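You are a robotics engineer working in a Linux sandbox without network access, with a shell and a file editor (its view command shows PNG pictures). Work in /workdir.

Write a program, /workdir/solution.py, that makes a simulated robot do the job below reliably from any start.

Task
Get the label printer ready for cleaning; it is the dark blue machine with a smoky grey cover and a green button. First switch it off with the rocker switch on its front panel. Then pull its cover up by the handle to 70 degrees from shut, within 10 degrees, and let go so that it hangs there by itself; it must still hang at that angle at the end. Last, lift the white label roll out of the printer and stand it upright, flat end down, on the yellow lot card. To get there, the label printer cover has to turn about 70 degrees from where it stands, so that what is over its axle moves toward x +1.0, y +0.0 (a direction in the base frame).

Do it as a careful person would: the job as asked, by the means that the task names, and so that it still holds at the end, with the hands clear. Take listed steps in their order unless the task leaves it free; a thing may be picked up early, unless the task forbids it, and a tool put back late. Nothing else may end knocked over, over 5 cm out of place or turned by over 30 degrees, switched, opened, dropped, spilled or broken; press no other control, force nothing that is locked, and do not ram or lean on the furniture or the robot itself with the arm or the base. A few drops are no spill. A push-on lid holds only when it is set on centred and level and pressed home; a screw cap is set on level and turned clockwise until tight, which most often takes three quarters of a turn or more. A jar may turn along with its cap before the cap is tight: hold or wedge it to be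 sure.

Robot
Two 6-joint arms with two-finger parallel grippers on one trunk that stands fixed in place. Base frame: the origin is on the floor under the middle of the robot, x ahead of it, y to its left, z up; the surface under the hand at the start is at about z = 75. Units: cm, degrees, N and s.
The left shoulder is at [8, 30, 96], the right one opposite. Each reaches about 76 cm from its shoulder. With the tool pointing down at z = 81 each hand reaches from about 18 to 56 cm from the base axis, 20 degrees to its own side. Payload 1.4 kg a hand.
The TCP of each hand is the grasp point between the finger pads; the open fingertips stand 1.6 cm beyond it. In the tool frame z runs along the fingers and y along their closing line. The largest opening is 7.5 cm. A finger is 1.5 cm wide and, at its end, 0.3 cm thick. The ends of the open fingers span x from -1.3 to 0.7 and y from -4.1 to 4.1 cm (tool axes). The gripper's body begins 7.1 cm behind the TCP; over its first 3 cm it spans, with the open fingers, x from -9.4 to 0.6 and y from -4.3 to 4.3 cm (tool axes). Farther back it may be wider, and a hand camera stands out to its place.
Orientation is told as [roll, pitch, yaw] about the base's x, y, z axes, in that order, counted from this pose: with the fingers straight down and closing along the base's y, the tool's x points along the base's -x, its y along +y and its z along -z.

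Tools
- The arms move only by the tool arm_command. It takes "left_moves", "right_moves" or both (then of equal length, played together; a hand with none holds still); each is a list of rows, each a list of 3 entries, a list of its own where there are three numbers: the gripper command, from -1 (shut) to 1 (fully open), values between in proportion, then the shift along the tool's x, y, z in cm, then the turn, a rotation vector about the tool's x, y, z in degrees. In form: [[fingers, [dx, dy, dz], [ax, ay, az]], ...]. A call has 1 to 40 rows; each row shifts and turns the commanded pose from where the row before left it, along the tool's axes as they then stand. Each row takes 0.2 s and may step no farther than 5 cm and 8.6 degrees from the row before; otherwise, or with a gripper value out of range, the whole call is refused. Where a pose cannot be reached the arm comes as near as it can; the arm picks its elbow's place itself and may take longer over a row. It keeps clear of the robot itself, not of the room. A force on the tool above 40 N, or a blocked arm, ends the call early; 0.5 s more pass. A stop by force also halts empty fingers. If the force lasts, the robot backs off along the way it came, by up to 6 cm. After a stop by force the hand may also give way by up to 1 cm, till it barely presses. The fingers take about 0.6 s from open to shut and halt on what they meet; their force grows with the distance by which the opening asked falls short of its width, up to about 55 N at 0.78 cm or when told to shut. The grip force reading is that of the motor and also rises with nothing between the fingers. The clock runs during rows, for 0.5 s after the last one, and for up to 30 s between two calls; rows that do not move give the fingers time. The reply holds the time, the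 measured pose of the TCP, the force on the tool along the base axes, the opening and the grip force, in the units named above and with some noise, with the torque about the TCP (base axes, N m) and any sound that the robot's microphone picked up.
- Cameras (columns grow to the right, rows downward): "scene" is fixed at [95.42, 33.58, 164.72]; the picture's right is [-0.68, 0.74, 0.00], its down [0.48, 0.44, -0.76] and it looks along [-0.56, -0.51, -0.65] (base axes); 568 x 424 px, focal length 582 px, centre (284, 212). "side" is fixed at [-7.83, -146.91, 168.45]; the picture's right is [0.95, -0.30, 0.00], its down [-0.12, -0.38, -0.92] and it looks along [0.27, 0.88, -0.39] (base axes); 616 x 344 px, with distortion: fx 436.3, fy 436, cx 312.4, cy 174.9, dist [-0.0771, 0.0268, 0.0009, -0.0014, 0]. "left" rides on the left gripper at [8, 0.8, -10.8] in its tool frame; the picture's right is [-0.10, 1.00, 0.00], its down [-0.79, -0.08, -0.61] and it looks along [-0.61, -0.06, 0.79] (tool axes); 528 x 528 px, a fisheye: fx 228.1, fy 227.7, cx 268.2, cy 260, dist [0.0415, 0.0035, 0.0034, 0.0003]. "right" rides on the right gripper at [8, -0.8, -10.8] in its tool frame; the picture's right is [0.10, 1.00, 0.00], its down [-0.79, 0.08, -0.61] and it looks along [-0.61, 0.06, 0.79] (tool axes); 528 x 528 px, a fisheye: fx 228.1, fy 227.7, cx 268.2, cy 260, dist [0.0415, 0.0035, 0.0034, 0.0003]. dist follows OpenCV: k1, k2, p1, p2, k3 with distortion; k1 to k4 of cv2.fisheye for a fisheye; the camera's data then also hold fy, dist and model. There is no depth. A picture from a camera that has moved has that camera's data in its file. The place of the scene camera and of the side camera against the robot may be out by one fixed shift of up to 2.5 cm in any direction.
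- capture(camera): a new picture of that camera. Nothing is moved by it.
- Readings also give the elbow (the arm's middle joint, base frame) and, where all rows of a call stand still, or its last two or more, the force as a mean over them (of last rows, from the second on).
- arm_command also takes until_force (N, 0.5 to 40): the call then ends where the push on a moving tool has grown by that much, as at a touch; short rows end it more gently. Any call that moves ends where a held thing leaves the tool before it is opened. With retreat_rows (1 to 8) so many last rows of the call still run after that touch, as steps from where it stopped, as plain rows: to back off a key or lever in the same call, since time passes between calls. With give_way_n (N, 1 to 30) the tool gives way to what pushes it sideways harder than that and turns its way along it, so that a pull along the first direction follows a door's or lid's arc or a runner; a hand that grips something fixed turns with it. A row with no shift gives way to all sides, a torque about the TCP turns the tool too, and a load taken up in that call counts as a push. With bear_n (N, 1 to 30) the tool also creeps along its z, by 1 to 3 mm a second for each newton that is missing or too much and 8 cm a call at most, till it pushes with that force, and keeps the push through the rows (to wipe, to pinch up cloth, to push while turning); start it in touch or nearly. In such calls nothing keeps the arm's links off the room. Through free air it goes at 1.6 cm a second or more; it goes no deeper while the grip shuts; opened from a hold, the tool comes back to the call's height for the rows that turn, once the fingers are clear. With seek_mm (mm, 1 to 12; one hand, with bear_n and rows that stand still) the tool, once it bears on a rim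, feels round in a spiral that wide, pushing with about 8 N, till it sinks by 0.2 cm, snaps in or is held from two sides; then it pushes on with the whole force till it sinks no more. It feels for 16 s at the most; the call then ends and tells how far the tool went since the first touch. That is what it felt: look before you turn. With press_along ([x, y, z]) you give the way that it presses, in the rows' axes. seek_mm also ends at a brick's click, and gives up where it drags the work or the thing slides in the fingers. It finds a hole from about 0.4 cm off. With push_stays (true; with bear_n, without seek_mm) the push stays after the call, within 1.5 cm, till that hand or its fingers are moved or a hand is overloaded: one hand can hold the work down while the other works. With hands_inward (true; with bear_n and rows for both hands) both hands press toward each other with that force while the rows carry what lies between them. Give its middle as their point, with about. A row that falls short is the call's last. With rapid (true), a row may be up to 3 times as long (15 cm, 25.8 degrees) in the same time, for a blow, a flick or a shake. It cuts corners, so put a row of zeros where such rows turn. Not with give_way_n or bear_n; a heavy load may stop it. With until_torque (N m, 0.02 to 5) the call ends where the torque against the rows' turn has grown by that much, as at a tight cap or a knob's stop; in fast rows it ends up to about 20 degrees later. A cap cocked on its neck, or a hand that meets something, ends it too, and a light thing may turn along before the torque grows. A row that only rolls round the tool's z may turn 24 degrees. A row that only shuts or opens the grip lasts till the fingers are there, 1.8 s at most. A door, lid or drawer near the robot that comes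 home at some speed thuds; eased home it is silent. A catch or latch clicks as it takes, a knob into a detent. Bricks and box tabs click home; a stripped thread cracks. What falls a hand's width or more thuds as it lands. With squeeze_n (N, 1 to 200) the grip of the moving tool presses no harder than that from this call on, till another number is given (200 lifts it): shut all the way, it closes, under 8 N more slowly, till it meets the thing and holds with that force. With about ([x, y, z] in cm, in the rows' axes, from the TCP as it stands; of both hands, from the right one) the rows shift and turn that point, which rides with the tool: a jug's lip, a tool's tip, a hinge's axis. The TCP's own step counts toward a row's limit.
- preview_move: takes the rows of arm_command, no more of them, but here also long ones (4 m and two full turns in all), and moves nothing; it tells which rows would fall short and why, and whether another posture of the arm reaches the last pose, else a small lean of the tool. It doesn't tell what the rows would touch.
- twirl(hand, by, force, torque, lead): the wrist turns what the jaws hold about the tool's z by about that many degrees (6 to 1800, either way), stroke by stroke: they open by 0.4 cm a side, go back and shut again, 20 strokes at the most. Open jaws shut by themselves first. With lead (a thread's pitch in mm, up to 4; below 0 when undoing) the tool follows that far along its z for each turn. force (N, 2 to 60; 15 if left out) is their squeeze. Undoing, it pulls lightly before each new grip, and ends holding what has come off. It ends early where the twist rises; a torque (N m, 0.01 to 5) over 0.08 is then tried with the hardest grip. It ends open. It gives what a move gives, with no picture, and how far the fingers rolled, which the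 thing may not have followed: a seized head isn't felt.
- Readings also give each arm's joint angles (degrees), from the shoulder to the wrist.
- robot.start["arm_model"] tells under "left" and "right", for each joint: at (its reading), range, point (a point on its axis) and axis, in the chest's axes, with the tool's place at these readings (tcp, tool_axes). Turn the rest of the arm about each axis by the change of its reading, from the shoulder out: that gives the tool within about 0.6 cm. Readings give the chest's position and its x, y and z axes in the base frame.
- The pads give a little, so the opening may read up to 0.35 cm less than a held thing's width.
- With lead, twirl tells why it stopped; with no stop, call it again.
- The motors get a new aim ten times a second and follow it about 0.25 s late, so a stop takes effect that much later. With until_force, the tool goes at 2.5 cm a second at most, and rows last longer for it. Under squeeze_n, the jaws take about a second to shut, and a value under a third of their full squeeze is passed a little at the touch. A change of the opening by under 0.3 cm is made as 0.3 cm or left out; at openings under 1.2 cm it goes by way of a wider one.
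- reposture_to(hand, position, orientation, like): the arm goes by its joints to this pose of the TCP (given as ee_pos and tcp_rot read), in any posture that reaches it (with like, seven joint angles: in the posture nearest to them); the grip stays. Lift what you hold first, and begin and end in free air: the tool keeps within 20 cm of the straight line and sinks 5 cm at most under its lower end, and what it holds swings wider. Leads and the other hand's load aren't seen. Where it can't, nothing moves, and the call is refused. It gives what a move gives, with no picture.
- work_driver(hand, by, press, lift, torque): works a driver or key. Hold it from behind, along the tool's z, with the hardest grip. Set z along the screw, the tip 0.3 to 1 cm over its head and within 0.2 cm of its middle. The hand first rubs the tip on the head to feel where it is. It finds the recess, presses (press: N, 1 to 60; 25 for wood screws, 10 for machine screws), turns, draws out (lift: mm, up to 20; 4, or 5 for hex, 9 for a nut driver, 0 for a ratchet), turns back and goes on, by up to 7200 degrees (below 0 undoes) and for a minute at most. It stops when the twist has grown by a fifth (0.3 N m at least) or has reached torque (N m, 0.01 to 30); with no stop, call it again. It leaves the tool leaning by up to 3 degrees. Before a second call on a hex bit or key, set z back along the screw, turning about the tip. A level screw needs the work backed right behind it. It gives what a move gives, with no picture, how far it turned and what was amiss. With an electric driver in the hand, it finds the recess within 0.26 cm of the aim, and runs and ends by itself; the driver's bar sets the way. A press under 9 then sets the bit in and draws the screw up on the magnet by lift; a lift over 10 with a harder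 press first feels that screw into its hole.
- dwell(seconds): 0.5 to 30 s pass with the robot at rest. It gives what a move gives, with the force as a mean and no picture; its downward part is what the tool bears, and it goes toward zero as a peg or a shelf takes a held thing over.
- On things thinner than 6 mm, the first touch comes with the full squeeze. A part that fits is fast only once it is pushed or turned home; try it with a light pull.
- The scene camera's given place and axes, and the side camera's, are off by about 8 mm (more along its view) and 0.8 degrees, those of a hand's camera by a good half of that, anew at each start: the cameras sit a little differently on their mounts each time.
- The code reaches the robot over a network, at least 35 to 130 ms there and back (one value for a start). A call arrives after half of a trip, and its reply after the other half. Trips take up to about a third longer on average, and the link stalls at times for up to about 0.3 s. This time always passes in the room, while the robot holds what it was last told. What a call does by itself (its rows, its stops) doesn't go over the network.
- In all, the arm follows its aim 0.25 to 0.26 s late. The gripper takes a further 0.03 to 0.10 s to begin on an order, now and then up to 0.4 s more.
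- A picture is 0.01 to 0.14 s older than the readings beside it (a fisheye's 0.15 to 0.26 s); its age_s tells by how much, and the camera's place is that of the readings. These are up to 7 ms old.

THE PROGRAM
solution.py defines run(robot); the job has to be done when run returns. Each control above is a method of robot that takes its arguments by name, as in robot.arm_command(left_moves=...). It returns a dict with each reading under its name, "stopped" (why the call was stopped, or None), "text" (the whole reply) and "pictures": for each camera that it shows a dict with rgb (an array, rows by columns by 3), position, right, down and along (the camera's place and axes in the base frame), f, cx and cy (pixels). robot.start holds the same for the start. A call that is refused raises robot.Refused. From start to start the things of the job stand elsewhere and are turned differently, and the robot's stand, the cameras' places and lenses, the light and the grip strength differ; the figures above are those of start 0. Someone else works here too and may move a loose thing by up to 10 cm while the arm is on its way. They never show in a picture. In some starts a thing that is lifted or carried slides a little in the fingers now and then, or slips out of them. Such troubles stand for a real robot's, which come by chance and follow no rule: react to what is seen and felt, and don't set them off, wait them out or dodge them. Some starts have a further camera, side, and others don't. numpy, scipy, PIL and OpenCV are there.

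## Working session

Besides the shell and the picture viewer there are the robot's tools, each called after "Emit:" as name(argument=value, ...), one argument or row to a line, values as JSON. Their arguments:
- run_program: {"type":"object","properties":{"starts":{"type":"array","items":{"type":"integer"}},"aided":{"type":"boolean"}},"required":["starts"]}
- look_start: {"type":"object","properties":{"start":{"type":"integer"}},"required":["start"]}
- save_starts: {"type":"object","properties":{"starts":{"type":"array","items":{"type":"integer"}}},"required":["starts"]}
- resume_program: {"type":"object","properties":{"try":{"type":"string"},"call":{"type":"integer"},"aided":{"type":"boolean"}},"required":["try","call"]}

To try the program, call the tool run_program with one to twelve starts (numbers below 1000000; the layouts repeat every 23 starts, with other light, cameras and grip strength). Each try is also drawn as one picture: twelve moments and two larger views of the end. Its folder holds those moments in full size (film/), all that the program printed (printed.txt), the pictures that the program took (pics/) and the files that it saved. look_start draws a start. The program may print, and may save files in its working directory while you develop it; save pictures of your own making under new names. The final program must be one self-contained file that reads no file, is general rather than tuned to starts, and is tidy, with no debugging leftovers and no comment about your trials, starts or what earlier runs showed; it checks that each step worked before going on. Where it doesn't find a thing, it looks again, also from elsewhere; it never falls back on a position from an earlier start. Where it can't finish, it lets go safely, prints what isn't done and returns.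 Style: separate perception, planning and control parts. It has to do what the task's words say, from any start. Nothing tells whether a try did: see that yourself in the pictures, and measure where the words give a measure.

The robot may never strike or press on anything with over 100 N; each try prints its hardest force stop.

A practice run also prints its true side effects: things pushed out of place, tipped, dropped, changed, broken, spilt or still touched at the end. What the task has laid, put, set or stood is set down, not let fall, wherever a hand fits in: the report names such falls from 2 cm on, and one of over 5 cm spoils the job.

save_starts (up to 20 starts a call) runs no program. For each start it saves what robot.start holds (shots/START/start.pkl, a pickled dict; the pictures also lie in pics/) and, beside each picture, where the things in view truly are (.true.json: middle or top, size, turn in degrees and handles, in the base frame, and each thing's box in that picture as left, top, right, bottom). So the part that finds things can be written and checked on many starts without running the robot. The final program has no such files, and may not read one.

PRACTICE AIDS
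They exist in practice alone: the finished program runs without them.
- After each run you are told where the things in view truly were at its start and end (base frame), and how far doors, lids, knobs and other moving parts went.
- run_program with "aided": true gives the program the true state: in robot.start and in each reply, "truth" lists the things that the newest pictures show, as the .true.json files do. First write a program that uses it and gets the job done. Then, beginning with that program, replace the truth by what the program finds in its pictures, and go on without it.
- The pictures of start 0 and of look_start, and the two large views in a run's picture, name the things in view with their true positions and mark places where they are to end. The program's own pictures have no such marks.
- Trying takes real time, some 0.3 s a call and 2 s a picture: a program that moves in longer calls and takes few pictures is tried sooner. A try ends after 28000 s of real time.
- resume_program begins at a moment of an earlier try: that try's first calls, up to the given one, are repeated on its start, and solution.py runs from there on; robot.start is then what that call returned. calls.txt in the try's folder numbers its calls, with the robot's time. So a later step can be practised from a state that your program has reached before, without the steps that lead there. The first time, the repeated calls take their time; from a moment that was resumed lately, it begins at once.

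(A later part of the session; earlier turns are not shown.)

Emit:
run_program(
  starts=[0,1,2,3,4,5,6,7,8,9,11,12],
  aided=true,
)

```text
start 0: the program ran to its end; ended at 245 s after 190 calls; force stops 0; side effects: none; picture: runs/031_start0/film.png
truly, at the start (base frame, cm): label printer power switch middle [43.2, -6.2, 82.8], turned to 50.0 degrees (shut 0.0, open 50.0); label printer cover middle [62.9, -15.0, 92.8], turned to -0.0 degrees (shut 0.0, open 100.0); lot card middle [24.0, -12.0, 75.0], turned -85.0 degrees; date coder heat switch middle [42.3, 29.0, 81.8], turned to -0.0 degrees (shut 0.0, open 50.0); check weigher power switch middle [44.2, -42.2, 82.8], turned to 50.0 degrees (shut 0.0, open 50.0); pre-inked stamp middle [30.0, -26.0, 78.9], turned -90.0 degrees; packing list middle [27.0, 15.0, 75.0], its own corners [[18.9, 5.0, 75.0], [33.6, 4.0, 75.0], [35.1, 25.0, 75.0], [20.4, 26.0, 75.0]], 100% lying open; sample pouch middle [27.0, 47.0, 75.2]; pouch sealer time dial middle [42.9, 57.0, 82.2], turned to 0.0 degrees (shut 0.0, open 120.0); check weigher pan middle [60.5, -53.0, 86.8], slid to -0.0 (shut -0.3, open 1.1); date coder arm middle [65.0, 19.0, 105.8], turned to -0.0 degrees (shut 0.0, open 34.0); check weigher tare button middle [45.0, -63.0, 82.9], slid to -0.0 (shut 0.0, open 0.5); pouch sealer power switch middle [43.2, 64.5, 82.8], turned to 50.0 degrees (shut 0.0, open 50.0); sample pouch middle [27.0, 63.0, 75.2]; pouch sealer arm middle [62.4, 60.0, 96.4], turned to -0.0 degrees (shut 0.0, open 32.0); weighing cup middle [82.0, -31.5, 79.0], turned -90.0 degrees
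truly, at the end (base frame, cm): label printer power switch middle [42.3, -6.2, 81.8], turned to -0.0 degrees (shut 0.0, open 50.0); label printer cover middle [70.6, -15.0, 101.7], turned to 69.3 degrees (shut 0.0, open 100.0); started label roll middle [24.2, -12.2, 77.8], turned 71.0 degrees; lot card middle [24.1, -11.9, 75.0], turned -85.0 degrees; date coder heat switch middle [42.3, 29.0, 81.8], turned to -0.0 degrees (shut 0.0, open 50.0); packing list middle [27.0, 15.0, 75.0], its own corners [[18.9, 5.0, 75.0], [33.6, 4.0, 75.0], [35.1, 25.0, 75.0], [20.4, 26.0, 75.0]], 100% lying open; sample pouch middle [27.0, 47.0, 75.2]; label printer print button middle [44.0, -22.8, 82.9], slid to -0.0 (shut 0.0, open 0.5); pouch sealer time dial middle [42.9, 57.0, 82.2], turned to 0.0 degrees (shut 0.0, open 120.0); pre-inked stamp middle [30.0, -26.0, 78.9], turned -90.0 degrees; date coder arm middle [65.0, 19.0, 105.8], turned to -0.0 degrees (shut 0.0, open 34.0); pouch sealer power switch middle [43.2, 64.5, 82.8], turned to 50.0 degrees (shut 0.0, open 50.0); check weigher power switch middle [44.2, -42.2, 82.8], turned to 50.0 degrees (shut 0.0, open 50.0); sample pouch middle [27.0, 63.0, 75.2]; pouch sealer arm middle [62.4, 60.0, 96.4], turned to -0.0 degrees (shut 0.0, open 32.0)
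truly, parts that move: label printer power switch turns from 0 (shut) to 50 (open) degrees: 50 at the start, -0 to 50 on the way, -0 at the end; label printer cover turns from 0 (shut) to 100 (open) degrees: -0 at the start, -0 to 69.3 on the way, 69.3 at the end; date coder heat switch turns from 0 (shut) to 50 (open) degrees: -0 at the start, -0 to -0 on the way, -0 at the end; check weigher power switch turns from 0 (shut) to 50 (open) degrees: 50 at the start, 50 to 50 on the way, 50 at the end; pouch sealer time dial turns from 0 (shut) to 120 (open) degrees: 0 at the start, 0 to 0 on the way, 0 at the end; check weigher pan slides from -3 (shut) to 11 (open) mm: -0 at the start, -0 to -0 on the way, -0 at the end; date coder arm turns from 0 (shut) to 34 (open) degrees: -0 at the start, -0 to -0 on the way, -0 at the end; check weigher tare button slides from 0 (shut) to 5 (open) mm: -0 at the start, -0 to -0 on the way, -0 at the end
drop at 13.2
The printer is off, its cover hangs at 70 degrees and the roll stands on the lot card.

start 1: the program ran to its end; ended at 170 s after 133 calls; force stops 0; side effects: none; picture: runs/031_start1/film.png
truly, at the start (base frame, cm): label printer power switch middle [48.2, -1.2, 82.8], turned to 50.0 degrees (shut 0.0, open 50.0); label printer cover middle [67.9, -10.0, 92.8], turned to -0.0 degrees (shut 0.0, open 100.0); lot card middle [29.0, -7.0, 75.0], turned -85.0 degrees; date coder heat switch middle [47.3, 34.0, 81.8], turned to -0.0 degrees (shut 0.0, open 50.0); check weigher power switch middle [49.2, -37.2, 82.8], turned to 50.0 degrees (shut 0.0, open 50.0); pre-inked stamp middle [35.0, -21.0, 78.9], turned -90.0 degrees; label printer print button middle [49.0, -17.8, 82.9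], slid to -0.0 (shut 0.0, open 0.5); packing list middle [32.0, 20.0, 75.0], its own corners [[23.9, 10.0, 75.0], [38.6, 9.0, 75.0], [40.1, 30.0, 75.0], [25.4, 31.0, 75.0]], 100% lying open; sample pouch middle [32.0, 52.0, 75.2]; check weigher tare button middle [50.0, -58.0, 82.9], slid to -0.0 (shut 0.0, open 0.5); check weigher pan middle [65.5, -48.0, 86.8], slid to -0.0 (shut -0.3, open 1.1); pouch sealer time dial middle [47.9, 62.0, 82.2], turned to 0.0 degrees (shut 0.0, open 120.0); date coder arm middle [70.0, 24.0, 105.8], turned to -0.0 degrees (shut 0.0, open 34.0); pouch sealer power switch middle [48.2, 69.5, 82.8], turned to 50.0 degrees (shut 0.0, open 50.0); sample pouch middle [32.0, 68.0, 75.2]; code scanner power switch middle [49.2, -72.0, 82.8], turned to 50.0 degrees (shut 0.0, open 50.0)
truly, at the end (base frame, cm): label printer power switch middle [47.3, -1.2, 81.8], turned to -0.0 degrees (shut 0.0, open 50.0); label printer cover middle [75.5, -10.0, 101.7], turned to 69.0 degrees (shut 0.0, open 100.0); started label roll middle [58.8, -11.5, 94.2], turned 160.0 degrees; lot card middle [29.0, -7.0, 75.0], turned -85.0 degrees; date coder heat switch middle [47.3, 34.0, 81.8], turned to -0.0 degrees (shut 0.0, open 50.0); packing list middle [32.0, 20.0, 75.0], its own corners [[23.9, 10.0, 75.0], [38.6, 9.0, 75.0], [40.1, 30.0, 75.0], [25.4, 31.0, 75.0]], 100% lying open; label printer print button middle [49.0, -17.8, 82.9], slid to -0.0 (shut 0.0, open 0.5); sample pouch middle [32.0, 52.0, 75.2]; pre-inked stamp middle [35.0, -21.0, 78.9], turned -90.0 degrees; check weigher power switch middle [49.2, -37.2, 82.8], turned to 50.0 degrees (shut 0.0, open 50.0); pouch sealer time dial middle [47.9, 62.0, 82.2], turned to 0.0 degrees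 (shut 0.0, open 120.0); date coder arm middle [70.0, 24.0, 105.8], turned to -0.0 degrees (shut 0.0, open 34.0); pouch sealer power switch middle [48.2, 69.5, 82.8], turned to 50.0 degrees (shut 0.0, open 50.0); sample pouch middle [32.0, 68.0, 75.2]; check weigher pan middle [65.5, -48.0, 86.8], slid to -0.0 (shut -0.3, open 1.1); check weigher tare button middle [50.0, -58.0, 82.9], slid to -0.0 (shut 0.0, open 0.5)
truly, parts that move: label printer power switch turns from 0 (shut) to 50 (open) degrees: 50 at the start, -0 to 50 on the way, -0 at the end; label printer cover turns from 0 (shut) to 100 (open) degrees: -0 at the start, -0 to 69.1 on the way, 69 at the end; date coder heat switch turns from 0 (shut) to 50 (open) degrees: -0 at the start, -0 to -0 on the way, -0 at the end; check weigher power switch turns from 0 (shut) to 50 (open) degrees: 50 at the start, 50 to 50 on the way, 50 at the end; label printer print button slides from 0 (shut) to 5 (open) mm: -0 at the start, -0 to -0 on the way, -0 at the end; check weigher tare button slides from 0 (shut) to 5 (open) mm: -0 at the start, -0 to -0 on the way, -0 at the end; check weigher pan slides from -3 (shut) to 11 (open) mm: -0 at the start, -0 to -0 on the way, -0 at the end; pouch sealer time dial turns from 0 (shut) to 120 (open) degrees: 0 at the start, 0 to 0 on the way, 0 at the end
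drop at 20.2
Stopped: the roll is not seen standing in the bay or on the table
Not done: standing the roll on the lot card; making sure that the cover still hangs at its angle

start 2: the program ran to its end; ended at 190 s after 145 calls; force stops 0; side effects: label roll in was dropped, not set down; picture: runs/031_start2/film.png
truly, at the start (base frame, cm): label printer power switch middle [48.2, -11.2, 82.8], turned to 50.0 degrees (shut 0.0, open 50.0); label printer cover middle [67.9, -20.0, 92.8], turned to -0.0 degrees (shut 0.0, open 100.0); lot card middle [29.0, -17.0, 75.0], turned -85.0 degrees; label printer print button middle [49.0, -27.8, 82.9], slid to -0.0 (shut 0.0, open 0.5); date coder heat switch middle [47.3, 24.0, 81.8], turned to -0.0 degrees (shut 0.0, open 50.0); pre-inked stamp middle [35.0, -31.0, 78.9], turned -90.0 degrees; sample pouch middle [32.0, 42.0, 75.2]; check weigher power switch middle [49.2, -47.2, 82.8], turned to 50.0 degrees (shut 0.0, open 50.0); pouch sealer time dial middle [47.9, 52.0, 82.2], turned to 0.0 degrees (shut 0.0, open 120.0); packing list middle [32.0, 10.0, 75.0], its own corners [[23.9, 0.0, 75.0], [38.6, -1.0, 75.0], [40.1, 20.0, 75.0], [25.4, 21.0, 75.0]], 100% lying open; pouch sealer power switch middle [48.2, 59.5, 82.8], turned to 50.0 degrees (shut 0.0, open 50.0); sample pouch middle [32.0, 58.0, 75.2]; date coder arm middle [70.0, 14.0, 105.8], turned to -0.0 degrees (shut 0.0, open 34.0); pouch sealer arm middle [67.4, 55.0, 96.4], turned to -0.0 degrees (shut 0.0, open 32.0); check weigher pan middle [65.5, -58.0, 86.8], slid to -0.0 (shut -0.3, open 1.1); check weigher tare button middle [50.0, -68.0, 82.9], slid to -0.0 (shut 0.0, open 0.5)
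truly, at the end (base frame, cm): label printer power switch middle [47.3, -11.2, 81.8], turned to -0.0 degrees (shut 0.0, open 50.0); label printer cover middle [75.4, -20.0, 101.7], turned to 68.6 degrees (shut 0.0, open 100.0); started label roll middle [27.2, -19.4, 77.8], turned 64.0 degrees; lot card middle [27.4, -19.0, 75.0], turned -80.0 degrees; date coder heat switch middle [47.3, 24.0, 81.8], turned to -0.0 degrees (shut 0.0, open 50.0); sample pouch middle [32.0, 42.0, 75.2]; pouch sealer time dial middle [47.9, 52.0, 82.2], turned to 0.0 degrees (shut 0.0, open 120.0); packing list middle [32.0, 10.0, 75.0], its own corners [[23.9, 0.0, 75.0], [38.6, -1.0, 75.0], [40.1, 20.0, 75.0], [25.4, 21.0, 75.0]], 100% lying open; label printer print button middle [49.0, -27.8, 82.9], slid to -0.0 (shut 0.0, open 0.5); pouch sealer power switch middle [48.2, 59.5, 82.8], turned to 50.0 degrees (shut 0.0, open 50.0); sample pouch middle [32.0, 58.0, 75.2]; pre-inked stamp middle [35.0, -31.0, 78.9], turned -90.0 degrees; check weigher power switch middle [49.2, -47.2, 82.8], turned to 50.0 degrees (shut 0.0, open 50.0); pouch sealer arm middle [67.4, 55.0, 96.4], turned to -0.0 degrees (shut 0.0, open 32.0); date coder arm middle [70.0, 14.0, 105.8], turned to -0.0 degrees (shut 0.0, open 34.0)
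truly, parts that move: label printer power switch turns from 0 (shut) to 50 (open) degrees: 50 at the start, -0 to 50 on the way, -0 at the end; label printer cover turns from 0 (shut) to 100 (open) degrees: -0 at the start, -0 to 68.6 on the way, 68.6 at the end; label printer print button slides from 0 (shut) to 5 (open) mm: -0 at the start, -0 to -0 on the way, -0 at the end; date coder heat switch turns from 0 (shut) to 50 (open) degrees: -0 at the start, -0 to -0 on the way, -0 at the end; check weigher power switch turns from 0 (shut) to 50 (open) degrees: 50 at the start, 50 to 50 on the way, 50 at the end; pouch sealer time dial turns from 0 (shut) to 120 (open) degrees: 0 at the start, 0 to 0 on the way, 0 at the end; pouch sealer power switch turns from 0 (shut) to 50 (open) degrees: 50 at the start, 50 to 50 on the way, 50 at the end; date coder arm turns from 0 (shut) to 34 (open) degrees: -0 at the start, -0 to -0 on the way, -0 at the end
drop at 43.5
The printer is off, its cover hangs at 69 degrees and the roll stands on the lot card.

start 3: the program ran to its end; ended at 186 s after 141 calls; force stops 0; side effects: none; picture: runs/031_start3/film.png
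truly, at the start (base frame, cm): label printer power switch middle [48.2, -1.2, 82.8], turned to 50.0 degrees (shut 0.0, open 50.0); label printer cover middle [67.9, -10.0, 92.8], turned to -0.0 degrees (shut 0.0, open 100.0); lot card middle [29.0, -7.0, 75.0], turned -85.0 degrees; date coder heat switch middle [47.3, 34.0, 81.8], turned to -0.0 degrees (shut 0.0, open 50.0); check weigher power switch middle [49.2, -37.2, 82.8], turned to 50.0 degrees (shut 0.0, open 50.0); pre-inked stamp middle [35.0, -21.0, 78.9], turned -90.0 degrees; label printer print button middle [49.0, -17.8, 82.9], slid to -0.0 (shut 0.0, open 0.5); packing list middle [32.0, 20.0, 75.0], its own corners [[23.9, 10.0, 75.0], [38.6, 9.0, 75.0], [40.1, 30.0, 75.0], [25.4, 31.0, 75.0]], 100% lying open; sample pouch middle [32.0, 52.0, 75.2]; check weigher tare button middle [50.0, -58.0, 82.9], slid to -0.0 (shut 0.0, open 0.5); check weigher pan middle [65.5, -48.0, 86.8], slid to -0.0 (shut -0.3, open 1.1); pouch sealer time dial middle [47.9, 62.0, 82.2], turned to 0.0 degrees (shut 0.0, open 120.0); date coder arm middle [70.0, 24.0, 105.8], turned to -0.0 degrees (shut 0.0, open 34.0); pouch sealer power switch middle [48.2, 69.5, 82.8], turned to 50.0 degrees (shut 0.0, open 50.0); sample pouch middle [32.0, 68.0, 75.2]; code scanner power switch middle [49.2, -72.0, 82.8], turned to 50.0 degrees (shut 0.0, open 50.0)
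truly, at the end (base frame, cm): label printer power switch middle [47.3, -1.2, 81.8], turned to -0.0 degrees (shut 0.0, open 50.0); label printer cover middle [75.4, -10.0, 101.7], turned to 68.5 degrees (shut 0.0, open 100.0); started label roll middle [29.0, -9.0, 77.8], turned -125.0 degrees; lot card middle [29.3, -8.9, 75.0], turned -84.0 degrees; date coder heat switch middle [47.3, 34.0, 81.8], turned to -0.0 degrees (shut 0.0, open 50.0); packing list middle [32.0, 20.0, 75.0], its own corners [[23.9, 10.0, 75.0], [38.6, 9.0, 75.0], [40.1, 30.0, 75.0], [25.4, 31.0, 75.0]], 100% lying open; label printer print button middle [49.0, -17.8, 82.9], slid to -0.0 (shut 0.0, open 0.5); sample pouch middle [32.0, 52.0, 75.2]; pre-inked stamp middle [34.8, -21.5, 78.9], turned -84.0 degrees; pouch sealer time dial middle [47.9, 62.0, 82.2], turned to 0.0 degrees (shut 0.0, open 120.0); date coder arm middle [70.0, 24.0, 105.8], turned to -0.0 degrees (shut 0.0, open 34.0); check weigher power switch middle [49.2, -37.2, 82.8], turned to 50.0 degrees (shut 0.0, open 50.0); pouch sealer power switch middle [48.2, 69.5, 82.8], turned to 50.0 degrees (shut 0.0, open 50.0); sample pouch middle [32.0, 68.0, 75.2]
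truly, parts that move: label printer power switch turns from 0 (shut) to 50 (open) degrees: 50 at the start, -0 to 50 on the way, -0 at the end; label printer cover turns from 0 (shut) to 100 (open) degrees: -0 at the start, -0 to 68.6 on the way, 68.5 at the end; date coder heat switch turns from 0 (shut) to 50 (open) degrees: -0 at the start, -0 to -0 on the way, -0 at the end; check weigher power switch turns from 0 (shut) to 50 (open) degrees: 50 at the start, 50 to 50 on the way, 50 at the end; label printer print button slides from 0 (shut) to 5 (open) mm: -0 at the start, -0 to -0 on the way, -0 at the end; check weigher tare button slides from 0 (shut) to 5 (open) mm: -0 at the start, -0 to -0 on the way, -0 at the end; check weigher pan slides from -3 (shut) to 11 (open) mm: -0 at the start, -0 to -0 on the way, -0 at the end; pouch sealer time dial turns from 0 (shut) to 120 (open) degrees: 0 at the start, 0 to 0 on the way, 0 at the end
drop at 45.2
The printer is off, its cover hangs at 70 degrees and the roll stands on the lot card.

start 4: the program ran to its end; ended at 181 s after 154 calls; force stops 0; side effects: none; picture: runs/031_start4/film.png
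truly, at the start (base frame, cm): label printer power switch middle [43.2, -11.2, 82.8], turned to 50.0 degrees (shut 0.0, open 50.0); label printer cover middle [62.9, -20.0, 92.8], turned to -0.0 degrees (shut 0.0, open 100.0); lot card middle [24.0, -17.0, 75.0], turned -85.0 degrees; label printer print button middle [44.0, -27.8, 82.9], slid to -0.0 (shut 0.0, open 0.5); date coder heat switch middle [42.3, 24.0, 81.8], turned to -0.0 degrees (shut 0.0, open 50.0); pre-inked stamp middle [30.0, -31.0, 78.9], turned -90.0 degrees; check weigher power switch middle [44.2, -47.2, 82.8], turned to 50.0 degrees (shut 0.0, open 50.0); sample pouch middle [27.0, 42.0, 75.2]; pouch sealer time dial middle [42.9, 52.0, 82.2], turned to 0.0 degrees (shut 0.0, open 120.0); packing list middle [27.0, 10.0, 75.0], its own corners [[18.9, 0.0, 75.0], [33.6, -1.0, 75.0], [35.1, 20.0, 75.0], [20.4, 21.0, 75.0]], 100% lying open; pouch sealer power switch middle [43.2, 59.5, 82.8], turned to 50.0 degrees (shut 0.0, open 50.0); sample pouch middle [27.0, 58.0, 75.2]; pouch sealer arm middle [62.4, 55.0, 96.4], turned to -0.0 degrees (shut 0.0, open 32.0); date coder arm middle [65.0, 14.0, 105.8], turned to -0.0 degrees (shut 0.0, open 34.0); check weigher pan middle [60.5, -58.0, 86.8], slid to -0.0 (shut -0.3, open 1.1); check weigher tare button middle [45.0, -68.0, 82.9], slid to -0.0 (shut 0.0, open 0.5)
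truly, at the end (base frame, cm): label printer power switch middle [42.3, -11.2, 81.8], turned to -0.0 degrees (shut 0.0, open 50.0); label printer cover middle [70.6, -20.0, 101.7], turned to 69.3 degrees (shut 0.0, open 100.0); started label roll middle [24.4, -16.9, 77.8], turned 150.0 degrees; lot card middle [24.0, -17.0, 75.0], turned -85.0 degrees; date coder heat switch middle [42.3, 24.0, 81.8], turned to -0.0 degrees (shut 0.0, open 50.0); sample pouch middle [27.0, 42.0, 75.2]; pouch sealer time dial middle [42.9, 52.0, 82.2], turned to 0.0 degrees (shut 0.0, open 120.0); label printer print button middle [44.0, -27.8, 82.9], slid to -0.0 (shut 0.0, open 0.5); packing list middle [27.0, 10.0, 75.0], its own corners [[18.9, 0.0, 75.0], [33.6, -1.0, 75.0], [35.1, 20.0, 75.0], [20.4, 21.0, 75.0]], 100% lying open; pouch sealer power switch middle [43.2, 59.5, 82.8], turned to 50.0 degrees (shut 0.0, open 50.0); pre-inked stamp middle [30.0, -31.0, 78.9], turned -90.0 degrees; sample pouch middle [27.0, 58.0, 75.2]; pouch sealer arm middle [62.4, 55.0, 96.4], turned to -0.0 degrees (shut 0.0, open 32.0); date coder arm middle [65.0, 14.0, 105.8], turned to -0.0 degrees (shut 0.0, open 34.0); check weigher power switch middle [44.2, -47.2, 82.8], turned to 50.0 degrees (shut 0.0, open 50.0)
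truly, parts that move: label printer power switch turns from 0 (shut) to 50 (open) degrees: 50 at the start, -0 to 50 on the way, -0 at the end; label printer cover turns from 0 (shut) to 100 (open) degrees: -0 at the start, -0 to 69.3 on the way, 69.3 at the end; label printer print button slides from 0 (shut) to 5 (open) mm: -0 at the start, -0 to -0 on the way, -0 at the end; date coder heat switch turns from 0 (shut) to 50 (open) degrees: -0 at the start, -0 to -0 on the way, -0 at the end; check weigher power switch turns from 0 (shut) to 50 (open) degrees: 50 at the start, 50 to 50 on the way, 50 at the end; pouch sealer time dial turns from 0 (shut) to 120 (open) degrees: 0 at the start, 0 to 0 on the way, 0 at the end; pouch sealer power switch turns from 0 (shut) to 50 (open) degrees: 50 at the start, 50 to 50 on the way, 50 at the end; pouch sealer arm turns from 0 (shut) to 32 (open) degrees: -0 at the start, -0 to -0 on the way, -0 at the end
drop at 37.2
The printer is off, its cover hangs at 69 degrees and the roll stands on the lot card.

start 5: the program ran to its end; ended at 237 s after 173 calls; force stops 0; side effects: none; picture: runs/031_start5/film.png
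truly, at the start (base frame, cm): label printer power switch middle [48.2, -1.2, 82.8], turned to 50.0 degrees (shut 0.0, open 50.0); label printer cover middle [67.9, -10.0, 92.8], turned to -0.0 degrees (shut 0.0, open 100.0); lot card middle [29.0, -7.0, 75.0], turned -85.0 degrees; date coder heat switch middle [47.3, 34.0, 81.8], turned to -0.0 degrees (shut 0.0, open 50.0); check weigher power switch middle [49.2, -37.2, 82.8], turned to 50.0 degrees (shut 0.0, open 50.0); pre-inked stamp middle [35.0, -21.0, 78.9], turned -90.0 degrees; label printer print button middle [49.0, -17.8, 82.9], slid to -0.0 (shut 0.0, open 0.5); packing list middle [32.0, 20.0, 75.0], its own corners [[23.9, 10.0, 75.0], [38.6, 9.0, 75.0], [40.1, 30.0, 75.0], [25.4, 31.0, 75.0]], 100% lying open; sample pouch middle [32.0, 52.0, 75.2]; check weigher tare button middle [50.0, -58.0, 82.9], slid to -0.0 (shut 0.0, open 0.5); check weigher pan middle [65.5, -48.0, 86.8], slid to -0.0 (shut -0.3, open 1.1); pouch sealer time dial middle [47.9, 62.0, 82.2], turned to 0.0 degrees (shut 0.0, open 120.0); date coder arm middle [70.0, 24.0, 105.8], turned to -0.0 degrees (shut 0.0, open 34.0); pouch sealer power switch middle [48.2, 69.5, 82.8], turned to 50.0 degrees (shut 0.0, open 50.0); sample pouch middle [32.0, 68.0, 75.2]; code scanner power switch middle [49.2, -72.0, 82.8], turned to 50.0 degrees (shut 0.0, open 50.0)
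truly, at the end (base frame, cm): label printer power switch middle [47.3, -1.2, 81.8], turned to -0.0 degrees (shut 0.0, open 50.0); label printer cover middle [75.4, -10.0, 101.7], turned to 68.6 degrees (shut 0.0, open 100.0); started label roll middle [29.0, -6.8, 77.8], turned 4.0 degrees; lot card middle [29.0, -7.0, 75.0], turned -85.0 degrees; date coder heat switch middle [47.3, 34.0, 81.8], turned to -0.0 degrees (shut 0.0, open 50.0); packing list middle [32.0, 20.0, 75.0], its own corners [[23.9, 10.0, 75.0], [38.6, 9.0, 75.0], [40.1, 30.0, 75.0], [25.4, 31.0, 75.0]], 100% lying open; label printer print button middle [49.0, -17.8, 82.9], slid to -0.0 (shut 0.0, open 0.5); sample pouch middle [32.0, 52.0, 75.2]; pre-inked stamp middle [35.0, -21.0, 78.9], turned -90.0 degrees; pouch sealer time dial middle [47.9, 62.0, 82.2], turned to 0.0 degrees (shut 0.0, open 120.0); date coder arm middle [70.0, 24.0, 105.8], turned to -0.0 degrees (shut 0.0, open 34.0); check weigher power switch middle [49.2, -37.2, 82.8], turned to 50.0 degrees (shut 0.0, open 50.0); pouch sealer power switch middle [48.2, 69.5, 82.8], turned to 50.0 degrees (shut 0.0, open 50.0); sample pouch middle [32.0, 68.0, 75.2]
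truly, parts that move: label printer power switch turns from 0 (shut) to 50 (open) degrees: 50 at the start, -0 to 50 on the way, -0 at the end; label printer cover turns from 0 (shut) to 100 (open) degrees: -0 at the start, -0 to 68.7 on the way, 68.6 at the end; date coder heat switch turns from 0 (shut) to 50 (open) degrees: -0 at the start, -0 to -0 on the way, -0 at the end; check weigher power switch turns from 0 (shut) to 50 (open) degrees: 50 at the start, 50 to 50 on the way, 50 at the end; label printer print button slides from 0 (shut) to 5 (open) mm: -0 at the start, -0 to -0 on the way, -0 at the end; check weigher tare button slides from 0 (shut) to 5 (open) mm: -0 at the start, -0 to -0 on the way, -0 at the end; check weigher pan slides from -3 (shut) to 11 (open) mm: -0 at the start, -0 to -0 on the way, -0 at the end; pouch sealer time dial turns from 0 (shut) to 120 (open) degrees: 0 at the start, 0 to 0 on the way, 0 at the end
drop at 21.3
The printer is off, its cover hangs at 69 degrees and the roll stands on the lot card.

start 6: the program ran to its end; ended at 138 s after 104 calls; force stops 0; side effects: label roll in tipped; label roll in was dropped, not set down; picture: runs/031_start6/film.png
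truly, at the start (base frame, cm): label printer power switch middle [48.2, -1.2, 82.8], turned to 50.0 degrees (shut 0.0, open 50.0); label printer cover middle [67.9, -10.0, 92.8], turned to -0.0 degrees (shut 0.0, open 100.0); lot card middle [29.0, -7.0, 75.0], turned -85.0 degrees; date coder heat switch middle [47.3, 34.0, 81.8], turned to -0.0 degrees (shut 0.0, open 50.0); check weigher power switch middle [49.2, -37.2, 82.8], turned to 50.0 degrees (shut 0.0, open 50.0); pre-inked stamp middle [35.0, -21.0, 78.9], turned -90.0 degrees; label printer print button middle [49.0, -17.8, 82.9], slid to -0.0 (shut 0.0, open 0.5); packing list middle [32.0, 20.0, 75.0], its own corners [[23.9, 10.0, 75.0], [38.6, 9.0, 75.0], [40.1, 30.0, 75.0], [25.4, 31.0, 75.0]], 100% lying open; sample pouch middle [32.0, 52.0, 75.2]; check weigher tare button middle [50.0, -58.0, 82.9], slid to -0.0 (shut 0.0, open 0.5); check weigher pan middle [65.5, -48.0, 86.8], slid to -0.0 (shut -0.3, open 1.1); pouch sealer time dial middle [47.9, 62.0, 82.2], turned to 0.0 degrees (shut 0.0, open 120.0); date coder arm middle [70.0, 24.0, 105.8], turned to -0.0 degrees (shut 0.0, open 34.0); pouch sealer power switch middle [48.2, 69.5, 82.8], turned to 50.0 degrees (shut 0.0, open 50.0); sample pouch middle [32.0, 68.0, 75.2]; code scanner power switch middle [49.2, -72.0, 82.8], turned to 50.0 degrees (shut 0.0, open 50.0)
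truly, at the end (base frame, cm): label printer power switch middle [47.3, -1.2, 81.8], turned to -0.0 degrees (shut 0.0, open 50.0); label printer cover middle [75.8, -10.0, 101.8], turned to 70.6 degrees (shut 0.0, open 100.0); started label roll middle [63.0, -15.0, 88.4], turned 102.0 degrees; lot card middle [29.0, -7.0, 75.0], turned -85.0 degrees; date coder heat switch middle [47.3, 34.0, 81.8], turned to -0.0 degrees (shut 0.0, open 50.0); packing list middle [32.0, 20.0, 75.0], its own corners [[23.9, 10.0, 75.0], [38.6, 9.0, 75.0], [40.1, 30.0, 75.0], [25.4, 31.0, 75.0]], 100% lying open; label printer print button middle [49.0, -17.8, 82.9], slid to -0.0 (shut 0.0, open 0.5); pre-inked stamp middle [35.0, -21.0, 78.9], turned -90.0 degrees; sample pouch middle [32.0, 52.0, 75.2]; check weigher power switch middle [49.2, -37.2, 82.8], turned to 50.0 degrees (shut 0.0, open 50.0); pouch sealer time dial middle [47.9, 62.0, 82.2], turned to 0.0 degrees (shut 0.0, open 120.0); date coder arm middle [70.0, 24.0, 105.8], turned to -0.0 degrees (shut 0.0, open 34.0); pouch sealer power switch middle [48.2, 69.5, 82.8], turned to 50.0 degrees (shut 0.0, open 50.0); sample pouch middle [32.0, 68.0, 75.2]; check weigher pan middle [65.5, -48.0, 86.8], slid to -0.0 (shut -0.3, open 1.1); check weigher tare button middle [50.0, -58.0, 82.9], slid to -0.0 (shut 0.0, open 0.5)
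truly, parts that move: label printer power switch turns from 0 (shut) to 50 (open) degrees: 50 at the start, -0 to 50 on the way, -0 at the end; label printer cover turns from 0 (shut) to 100 (open) degrees: -0 at the start, -0 to 70.6 on the way, 70.6 at the end; date coder heat switch turns from 0 (shut) to 50 (open) degrees: -0 at the start, -0 to -0 on the way, -0 at the end; check weigher power switch turns from 0 (shut) to 50 (open) degrees: 50 at the start, 50 to 50 on the way, 50 at the end; label printer print button slides from 0 (shut) to 5 (open) mm: -0 at the start, -0 to -0 on the way, -0 at the end; check weigher tare button slides from 0 (shut) to 5 (open) mm: -0 at the start, -0 to -0 on the way, -0 at the end; check weigher pan slides from -3 (shut) to 11 (open) mm: -0 at the start, -0 to -0 on the way, -0 at the end; pouch sealer time dial turns from 0 (shut) to 120 (open) degrees: 0 at the start, 0 to 0 on the way, 0 at the end
drop at 14.5
Stopped: the roll is not seen standing in the bay or on the table
Not done: standing the roll on the lot card; making sure that the cover still hangs at its angle

start 7: the program ran to its end; ended at 191 s after 133 calls; force stops 0; side effects: label roll in tipped; label roll in was dropped, not set down; picture: runs/031_start7/film.png
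truly, at the start (base frame, cm): label printer power switch middle [48.2, -1.2, 82.8], turned to 50.0 degrees (shut 0.0, open 50.0); label printer cover middle [67.9, -10.0, 92.8], turned to -0.0 degrees (shut 0.0, open 100.0); lot card middle [29.0, -7.0, 75.0], turned -85.0 degrees; date coder heat switch middle [47.3, 34.0, 81.8], turned to -0.0 degrees (shut 0.0, open 50.0); check weigher power switch middle [49.2, -37.2, 82.8], turned to 50.0 degrees (shut 0.0, open 50.0); pre-inked stamp middle [35.0, -21.0, 78.9], turned -90.0 degrees; label printer print button middle [49.0, -17.8, 82.9], slid to -0.0 (shut 0.0, open 0.5); packing list middle [32.0, 20.0, 75.0], its own corners [[23.9, 10.0, 75.0], [38.6, 9.0, 75.0], [40.1, 30.0, 75.0], [25.4, 31.0, 75.0]], 100% lying open; sample pouch middle [32.0, 52.0, 75.2]; check weigher tare button middle [50.0, -58.0, 82.9], slid to -0.0 (shut 0.0, open 0.5); check weigher pan middle [65.5, -48.0, 86.8], slid to -0.0 (shut -0.3, open 1.1); pouch sealer time dial middle [47.9, 62.0, 82.2], turned to 0.0 degrees (shut 0.0, open 120.0); date coder arm middle [70.0, 24.0, 105.8], turned to -0.0 degrees (shut 0.0, open 34.0); pouch sealer power switch middle [48.2, 69.5, 82.8], turned to 50.0 degrees (shut 0.0, open 50.0); sample pouch middle [32.0, 68.0, 75.2]; code scanner power switch middle [49.2, -72.0, 82.8], turned to 50.0 degrees (shut 0.0, open 50.0)
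truly, at the end (base frame, cm): label printer power switch middle [47.3, -1.2, 81.8], turned to -0.0 degrees (shut 0.0, open 50.0); label printer cover middle [75.5, -10.0, 101.7], turned to 69.2 degrees (shut 0.0, open 100.0); started label roll middle [36.6, -10.2, 78.6], turned 91.0 degrees; lot card middle [29.0, -7.0, 75.0], turned -85.0 degrees; date coder heat switch middle [47.3, 34.0, 81.8], turned to -0.0 degrees (shut 0.0, open 50.0); packing list middle [32.0, 20.0, 75.0], its own corners [[23.9, 10.0, 75.0], [38.6, 9.0, 75.0], [40.1, 30.0, 75.0], [25.4, 31.0, 75.0]], 100% lying open; label printer print button middle [49.0, -17.8, 82.9], slid to -0.0 (shut 0.0, open 0.5); pre-inked stamp middle [35.0, -21.0, 78.9], turned -90.0 degrees; sample pouch middle [32.0, 52.0, 75.2]; check weigher power switch middle [49.2, -37.2, 82.8], turned to 50.0 degrees (shut 0.0, open 50.0); pouch sealer time dial middle [47.9, 62.0, 82.2], turned to 0.0 degrees (shut 0.0, open 120.0); date coder arm middle [70.0, 24.0, 105.8], turned to -0.0 degrees (shut 0.0, open 34.0); pouch sealer power switch middle [48.2, 69.5, 82.8], turned to 50.0 degrees (shut 0.0, open 50.0); sample pouch middle [32.0, 68.0, 75.2]; check weigher pan middle [65.5, -48.0, 86.8], slid to -0.0 (shut -0.3, open 1.1); check weigher tare button middle [50.0, -58.0, 82.9], slid to -0.0 (shut 0.0, open 0.5)
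truly, parts that move: label printer power switch turns from 0 (shut) to 50 (open) degrees: 50 at the start, -0 to 50 on the way, -0 at the end; label printer cover turns from 0 (shut) to 100 (open) degrees: -0 at the start, -0 to 69.3 on the way, 69.2 at the end; date coder heat switch turns from 0 (shut) to 50 (open) degrees: -0 at the start, -0 to -0 on the way, -0 at the end; check weigher power switch turns from 0 (shut) to 50 (open) degrees: 50 at the start, 50 to 50 on the way, 50 at the end; label printer print button slides from 0 (shut) to 5 (open) mm: -0 at the start, -0 to -0 on the way, -0 at the end; check weigher tare button slides from 0 (shut) to 5 (open) mm: -0 at the start, -0 to -0 on the way, -0 at the end; check weigher pan slides from -3 (shut) to 11 (open) mm: -0 at the start, -0 to -0 on the way, -0 at the end; pouch sealer time dial turns from 0 (shut) to 120 (open) degrees: 0 at the start, 0 to 0 on the way, 0 at the end
drop at 30.2
Stopped: the roll is not seen standing in the bay or on the table
Not done: standing the roll on the lot card; making sure that the cover still hangs at its angle

start 8: the program ran to its end; ended at 220 s after 166 calls; force stops 0; side effects: label roll in was dropped, not set down; picture: runs/031_start8/film.png
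truly, at the start (base frame, cm): label printer power switch middle [48.2, -6.2, 82.8], turned to 50.0 degrees (shut 0.0, open 50.0); label printer cover middle [67.9, -15.0, 92.8], turned to -0.0 degrees (shut 0.0, open 100.0); lot card middle [29.0, -12.0, 75.0], turned -85.0 degrees; date coder heat switch middle [47.3, 29.0, 81.8], turned to -0.0 degrees (shut 0.0, open 50.0); pre-inked stamp middle [35.0, -26.0, 78.9], turned -90.0 degrees; label printer print button middle [49.0, -22.8, 82.9], slid to -0.0 (shut 0.0, open 0.5); packing list middle [32.0, 15.0, 75.0], its own corners [[23.9, 5.0, 75.0], [38.6, 4.0, 75.0], [40.1, 25.0, 75.0], [25.4, 26.0, 75.0]], 100% lying open; sample pouch middle [32.0, 47.0, 75.2]; pouch sealer time dial middle [47.9, 57.0, 82.2], turned to 0.0 degrees (shut 0.0, open 120.0); check weigher pan middle [65.5, -53.0, 86.8], slid to -0.0 (shut -0.3, open 1.1); check weigher tare button middle [50.0, -63.0, 82.9], slid to -0.0 (shut 0.0, open 0.5); pouch sealer power switch middle [48.2, 64.5, 82.8], turned to 50.0 degrees (shut 0.0, open 50.0); date coder arm middle [70.0, 19.0, 105.8], turned to -0.0 degrees (shut 0.0, open 34.0); sample pouch middle [32.0, 63.0, 75.2]; pouch sealer arm middle [67.4, 60.0, 96.4], turned to -0.0 degrees (shut 0.0, open 32.0)
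truly, at the end (base frame, cm): label printer power switch middle [47.3, -6.2, 81.8], turned to -0.0 degrees (shut 0.0, open 50.0); label printer cover middle [75.5, -15.0, 101.7], turned to 68.8 degrees (shut 0.0, open 100.0); started label roll middle [27.0, -13.9, 77.8], turned -18.0 degrees; lot card middle [26.9, -13.6, 75.0], turned -88.0 degrees; date coder heat switch middle [47.3, 29.0, 81.8], turned to -0.0 degrees (shut 0.0, open 50.0); packing list middle [32.0, 15.0, 75.0], its own corners [[23.9, 5.0, 75.0], [38.6, 4.0, 75.0], [40.1, 25.0, 75.0], [25.4, 26.0, 75.0]], 100% lying open; sample pouch middle [32.0, 47.0, 75.2]; label printer print button middle [49.0, -22.8, 82.9], slid to -0.0 (shut 0.0, open 0.5); pouch sealer time dial middle [47.9, 57.0, 82.2], turned to 0.0 degrees (shut 0.0, open 120.0); pre-inked stamp middle [35.0, -26.0, 78.9], turned -90.0 degrees; pouch sealer power switch middle [48.2, 64.5, 82.8], turned to 50.0 degrees (shut 0.0, open 50.0); sample pouch middle [32.0, 63.0, 75.2]; date coder arm middle [70.0, 19.0, 105.8], turned to -0.0 degrees (shut 0.0, open 34.0); check weigher power switch middle [49.2, -42.2, 82.8], turned to 50.0 degrees (shut 0.0, open 50.0); pouch sealer arm middle [67.4, 60.0, 96.4], turned to -0.0 degrees (shut 0.0, open 32.0)
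truly, parts that move: label printer power switch turns from 0 (shut) to 50 (open) degrees: 50 at the start, -0 to 50 on the way, -0 at the end; label printer cover turns from 0 (shut) to 100 (open) degrees: -0 at the start, -0 to 68.9 on the way, 68.8 at the end; date coder heat switch turns from 0 (shut) to 50 (open) degrees: -0 at the start, -0 to -0 on the way, -0 at the end; label printer print button slides from 0 (shut) to 5 (open) mm: -0 at the start, -0 to -0 on the way, -0 at the end; pouch sealer time dial turns from 0 (shut) to 120 (open) degrees: 0 at the start, 0 to 0 on the way, 0 at the end; check weigher pan slides from -3 (shut) to 11 (open) mm: -0 at the start, -0 to -0 on the way, -0 at the end; check weigher tare button slides from 0 (shut) to 5 (open) mm: -0 at the start, -0 to -0 on the way, -0 at the end; pouch sealer power switch turns from 0 (shut) to 50 (open) degrees: 50 at the start, 50 to 50 on the way, 50 at the end
drop at 45.2
The printer is off, its cover hangs at 70 degrees and the roll stands on the lot card.

start 9: the program ran to its end; ended at 183 s after 141 calls; force stops 0; side effects: none; picture: runs/031_start9/film.png
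truly, at the start (base frame, cm): label printer power switch middle [48.2, -1.2, 82.8], turned to 50.0 degrees (shut 0.0, open 50.0); label printer cover middle [67.9, -10.0, 92.8], turned to -0.0 degrees (shut 0.0, open 100.0); lot card middle [29.0, -7.0, 75.0], turned -85.0 degrees; date coder heat switch middle [47.3, 34.0, 81.8], turned to -0.0 degrees (shut 0.0, open 50.0); check weigher power switch middle [49.2, -37.2, 82.8], turned to 50.0 degrees (shut 0.0, open 50.0); pre-inked stamp middle [35.0, -21.0, 78.9], turned -90.0 degrees; label printer print button middle [49.0, -17.8, 82.9], slid to -0.0 (shut 0.0, open 0.5); packing list middle [32.0, 20.0, 75.0], its own corners [[23.9, 10.0, 75.0], [38.6, 9.0, 75.0], [40.1, 30.0, 75.0], [25.4, 31.0, 75.0]], 100% lying open; sample pouch middle [32.0, 52.0, 75.2]; check weigher tare button middle [50.0, -58.0, 82.9], slid to -0.0 (shut 0.0, open 0.5); check weigher pan middle [65.5, -48.0, 86.8], slid to -0.0 (shut -0.3, open 1.1); pouch sealer time dial middle [47.9, 62.0, 82.2], turned to 0.0 degrees (shut 0.0, open 120.0); date coder arm middle [70.0, 24.0, 105.8], turned to -0.0 degrees (shut 0.0, open 34.0); pouch sealer power switch middle [48.2, 69.5, 82.8], turned to 50.0 degrees (shut 0.0, open 50.0); sample pouch middle [32.0, 68.0, 75.2]; code scanner power switch middle [49.2, -72.0, 82.8], turned to 50.0 degrees (shut 0.0, open 50.0)
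truly, at the end (base frame, cm): label printer power switch middle [47.3, -1.2, 81.8], turned to -0.0 degrees (shut 0.0, open 50.0); label printer cover middle [75.8, -10.0, 101.8], turned to 70.4 degrees (shut 0.0, open 100.0); started label roll middle [63.9, -9.1, 87.5], turned -89.0 degrees; lot card middle [29.0, -7.0, 75.0], turned -85.0 degrees; date coder heat switch middle [47.3, 34.0, 81.8], turned to -0.0 degrees (shut 0.0, open 50.0); packing list middle [32.0, 20.0, 75.0], its own corners [[23.9, 10.0, 75.0], [38.6, 9.0, 75.0], [40.1, 30.0, 75.0], [25.4, 31.0, 75.0]], 100% lying open; label printer print button middle [49.0, -17.8, 82.9], slid to -0.0 (shut 0.0, open 0.5); sample pouch middle [32.0, 52.0, 75.2]; check weigher power switch middle [49.2, -37.2, 82.8], turned to 50.0 degrees (shut 0.0, open 50.0); pouch sealer time dial middle [47.9, 62.0, 82.2], turned to 0.0 degrees (shut 0.0, open 120.0); bare label core middle [91.0, -10.0, 77.7], turned -90.0 degrees; weighing cup middle [87.0, -26.5, 79.0], turned -90.0 degrees; date coder arm middle [70.0, 24.0, 105.8], turned to -0.0 degrees (shut 0.0, open 34.0); pre-inked stamp middle [35.0, -21.0, 78.9], turned -90.0 degrees; check weigher pan middle [65.5, -48.0, 86.8], slid to -0.0 (shut -0.3, open 1.1); pouch sealer power switch middle [48.2, 69.5, 82.8], turned to 50.0 degrees (shut 0.0, open 50.0)
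truly, parts that move: label printer power switch turns from 0 (shut) to 50 (open) degrees: 50 at the start, -0 to 50 on the way, -0 at the end; label printer cover turns from 0 (shut) to 100 (open) degrees: -0 at the start, -0 to 70.5 on the way, 70.4 at the end; date coder heat switch turns from 0 (shut) to 50 (open) degrees: -0 at the start, -0 to -0 on the way, -0 at the end; check weigher power switch turns from 0 (shut) to 50 (open) degrees: 50 at the start, 50 to 50 on the way, 50 at the end; label printer print button slides from 0 (shut) to 5 (open) mm: -0 at the start, -0 to -0 on the way, -0 at the end; check weigher tare button slides from 0 (shut) to 5 (open) mm: -0 at the start, -0 to -0 on the way, -0 at the end; check weigher pan slides from -3 (shut) to 11 (open) mm: -0 at the start, -0 to -0 on the way, -0 at the end; pouch sealer time dial turns from 0 (shut) to 120 (open) degrees: 0 at the start, 0 to 0 on the way, 0 at the end
drop at 12.6
Stopped: the arm was stopped while it carried the roll
Not done: standing the roll on the lot card; making sure that the cover still hangs at its angle
The hand could not be drawn back: the arm did not get where it had to go

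start 11: the program ran to its end; ended at 139 s after 114 calls; force stops 0; side effects: label roll in tipped; lot card was pushed out of place; label roll in was dropped, not set down; picture: runs/031_start11/film.png
truly, at the start (base frame, cm): label printer power switch middle [43.2, -6.2, 82.8], turned to 50.0 degrees (shut 0.0, open 50.0); label printer cover middle [62.9, -15.0, 92.8], turned to -0.0 degrees (shut 0.0, open 100.0); lot card middle [24.0, -12.0, 75.0], turned -85.0 degrees; date coder heat switch middle [42.3, 29.0, 81.8], turned to -0.0 degrees (shut 0.0, open 50.0); label printer print button middle [44.0, -22.8, 82.9], slid to -0.0 (shut 0.0, open 0.5); check weigher power switch middle [44.2, -42.2, 82.8], turned to 50.0 degrees (shut 0.0, open 50.0); pre-inked stamp middle [30.0, -26.0, 78.9], turned -90.0 degrees; packing list middle [27.0, 15.0, 75.0], its own corners [[18.9, 5.0, 75.0], [33.6, 4.0, 75.0], [35.1, 25.0, 75.0], [20.4, 26.0, 75.0]], 100% lying open; sample pouch middle [27.0, 47.0, 75.2]; pouch sealer time dial middle [42.9, 57.0, 82.2], turned to 0.0 degrees (shut 0.0, open 120.0); check weigher pan middle [60.5, -53.0, 86.8], slid to -0.0 (shut -0.3, open 1.1); date coder arm middle [65.0, 19.0, 105.8], turned to -0.0 degrees (shut 0.0, open 34.0); check weigher tare button middle [45.0, -63.0, 82.9], slid to -0.0 (shut 0.0, open 0.5); pouch sealer power switch middle [43.2, 64.5, 82.8], turned to 50.0 degrees (shut 0.0, open 50.0); sample pouch middle [27.0, 63.0, 75.2]; pouch sealer arm middle [62.4, 60.0, 96.4], turned to -0.0 degrees (shut 0.0, open 32.0)
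truly, at the end (base frame, cm): label printer power switch middle [42.3, -6.2, 81.8], turned to -0.0 degrees (shut 0.0, open 50.0); label printer cover middle [70.5, -15.0, 101.7], turned to 69.1 degrees (shut 0.0, open 100.0); started label roll middle [20.3, -17.4, 77.8], turned -172.0 degrees; lot card middle [18.3, -13.5, 75.0], turned -75.0 degrees; date coder heat switch middle [42.3, 29.0, 81.8], turned to -0.0 degrees (shut 0.0, open 50.0); label printer print button middle [44.0, -22.8, 82.9], slid to -0.0 (shut 0.0, open 0.5); pre-inked stamp middle [30.0, -26.0, 78.9], turned -90.0 degrees; packing list middle [27.0, 15.0, 75.0], its own corners [[18.9, 5.0, 75.0], [33.6, 4.0, 75.0], [35.1, 25.0, 75.0], [20.4, 26.0, 75.0]], 100% lying open; check weigher power switch middle [44.2, -42.2, 82.8], turned to 50.0 degrees (shut 0.0, open 50.0); sample pouch middle [27.0, 47.0, 75.2]; pouch sealer time dial middle [42.9, 57.0, 82.2], turned to 0.0 degrees (shut 0.0, open 120.0); date coder arm middle [65.0, 19.0, 105.8], turned to -0.0 degrees (shut 0.0, open 34.0); pouch sealer power switch middle [43.2, 64.5, 82.8], turned to 50.0 degrees (shut 0.0, open 50.0); sample pouch middle [27.0, 63.0, 75.2]; pouch sealer arm middle [62.4, 60.0, 96.4], turned to -0.0 degrees (shut 0.0, open 32.0); check weigher pan middle [60.5, -53.0, 86.8], slid to -0.0 (shut -0.3, open 1.1)
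truly, parts that move: label printer power switch turns from 0 (shut) to 50 (open) degrees: 50 at the start, -0 to 50 on the way, -0 at the end; label printer cover turns from 0 (shut) to 100 (open) degrees: -0 at the start, -0 to 69.2 on the way, 69.1 at the end; date coder heat switch turns from 0 (shut) to 50 (open) degrees: -0 at the start, -0 to -0 on the way, -0 at the end; label printer print button slides from 0 (shut) to 5 (open) mm: -0 at the start, -0 to -0 on the way, -0 at the end; check weigher power switch turns from 0 (shut) to 50 (open) degrees: 50 at the start, 50 to 50 on the way, 50 at the end; pouch sealer time dial turns from 0 (shut) to 120 (open) degrees: 0 at the start, 0 to 0 on the way, 0 at the end; check weigher pan slides from -3 (shut) to 11 (open) mm: -0 at the start, -0 to -0 on the way, -0 at the end; date coder arm turns from 0 (shut) to 34 (open) degrees: -0 at the start, -0 to -0 on the way, -0 at the end
drop at 28.1
Stopped: the roll is not seen standing in the bay or on the table
Not done: standing the roll on the lot card; making sure that the cover still hangs at its angle
The hand could not be drawn back: 1.0026666666666668 is not a number from -1 to 1

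start 12: the program ran to its end; ended at 206 s after 175 calls; force stops 0; side effects: label roll in tipped; picture: runs/031_start12/film.png
truly, at the start (base frame, cm): label printer power switch middle [48.2, -1.2, 82.8], turned to 50.0 degrees (shut 0.0, open 50.0); label printer cover middle [67.9, -10.0, 92.8], turned to -0.0 degrees (shut 0.0, open 100.0); lot card middle [29.0, -7.0, 75.0], turned -85.0 degrees; date coder heat switch middle [47.3, 34.0, 81.8], turned to -0.0 degrees (shut 0.0, open 50.0); check weigher power switch middle [49.2, -37.2, 82.8], turned to 50.0 degrees (shut 0.0, open 50.0); pre-inked stamp middle [35.0, -21.0, 78.9], turned -90.0 degrees; label printer print button middle [49.0, -17.8, 82.9], slid to -0.0 (shut 0.0, open 0.5); packing list middle [32.0, 20.0, 75.0], its own corners [[23.9, 10.0, 75.0], [38.6, 9.0, 75.0], [40.1, 30.0, 75.0], [25.4, 31.0, 75.0]], 100% lying open; sample pouch middle [32.0, 52.0, 75.2]; check weigher tare button middle [50.0, -58.0, 82.9], slid to -0.0 (shut 0.0, open 0.5); check weigher pan middle [65.5, -48.0, 86.8], slid to -0.0 (shut -0.3, open 1.1); pouch sealer time dial middle [47.9, 62.0, 82.2], turned to 0.0 degrees (shut 0.0, open 120.0); date coder arm middle [70.0, 24.0, 105.8], turned to -0.0 degrees (shut 0.0, open 34.0); pouch sealer power switch middle [48.2, 69.5, 82.8], turned to 50.0 degrees (shut 0.0, open 50.0); sample pouch middle [32.0, 68.0, 75.2]; code scanner power switch middle [49.2, -72.0, 82.8], turned to 50.0 degrees (shut 0.0, open 50.0)
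truly, at the end (base frame, cm): label printer power switch middle [47.3, -1.2, 81.8], turned to -0.0 degrees (shut 0.0, open 50.0); label printer cover middle [75.5, -10.0, 101.7], turned to 69.0 degrees (shut 0.0, open 100.0); started label roll middle [24.7, -6.7, 77.8], turned 139.0 degrees; lot card middle [24.9, -6.2, 75.0], turned -88.0 degrees; date coder heat switch middle [47.3, 34.0, 81.8], turned to -0.0 degrees (shut 0.0, open 50.0); packing list middle [32.0, 20.0, 75.0], its own corners [[23.9, 10.0, 75.0], [38.6, 9.0, 75.0], [40.1, 30.0, 75.0], [25.4, 31.0, 75.0]], 100% lying open; label printer print button middle [49.0, -17.8, 82.9], slid to -0.0 (shut 0.0, open 0.5); sample pouch middle [32.0, 52.0, 75.2]; pre-inked stamp middle [35.0, -21.0, 78.9], turned -90.0 degrees; pouch sealer time dial middle [47.9, 62.0, 82.2], turned to 0.0 degrees (shut 0.0, open 120.0); date coder arm middle [70.0, 24.0, 105.8], turned to -0.0 degrees (shut 0.0, open 34.0); check weigher power switch middle [49.2, -37.2, 82.8], turned to 50.0 degrees (shut 0.0, open 50.0); pouch sealer power switch middle [48.2, 69.5, 82.8], turned to 50.0 degrees (shut 0.0, open 50.0); sample pouch middle [32.0, 68.0, 75.2]
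truly, parts that move: label printer power switch turns from 0 (shut) to 50 (open) degrees: 50 at the start, -0 to 50 on the way, -0 at the end; label printer cover turns from 0 (shut) to 100 (open) degrees: -0 at the start, -0 to 69.1 on the way, 69 at the end; date coder heat switch turns from 0 (shut) to 50 (open) degrees: -0 at the start, -0 to -0 on the way, -0 at the end; check weigher power switch turns from 0 (shut) to 50 (open) degrees: 50 at the start, 50 to 50 on the way, 50 at the end; label printer print button slides from 0 (shut) to 5 (open) mm: -0 at the start, -0 to -0 on the way, -0 at the end; check weigher tare button slides from 0 (shut) to 5 (open) mm: -0 at the start, -0 to -0 on the way, -0 at the end; check weigher pan slides from -3 (shut) to 11 (open) mm: -0 at the start, -0 to -0 on the way, -0 at the end; pouch sealer time dial turns from 0 (shut) to 120 (open) degrees: 0 at the start, 0 to 0 on the way, 0 at the end
drop at 29.0
The printer is off, its cover hangs at 71 degrees and the roll stands on the lot card.
```

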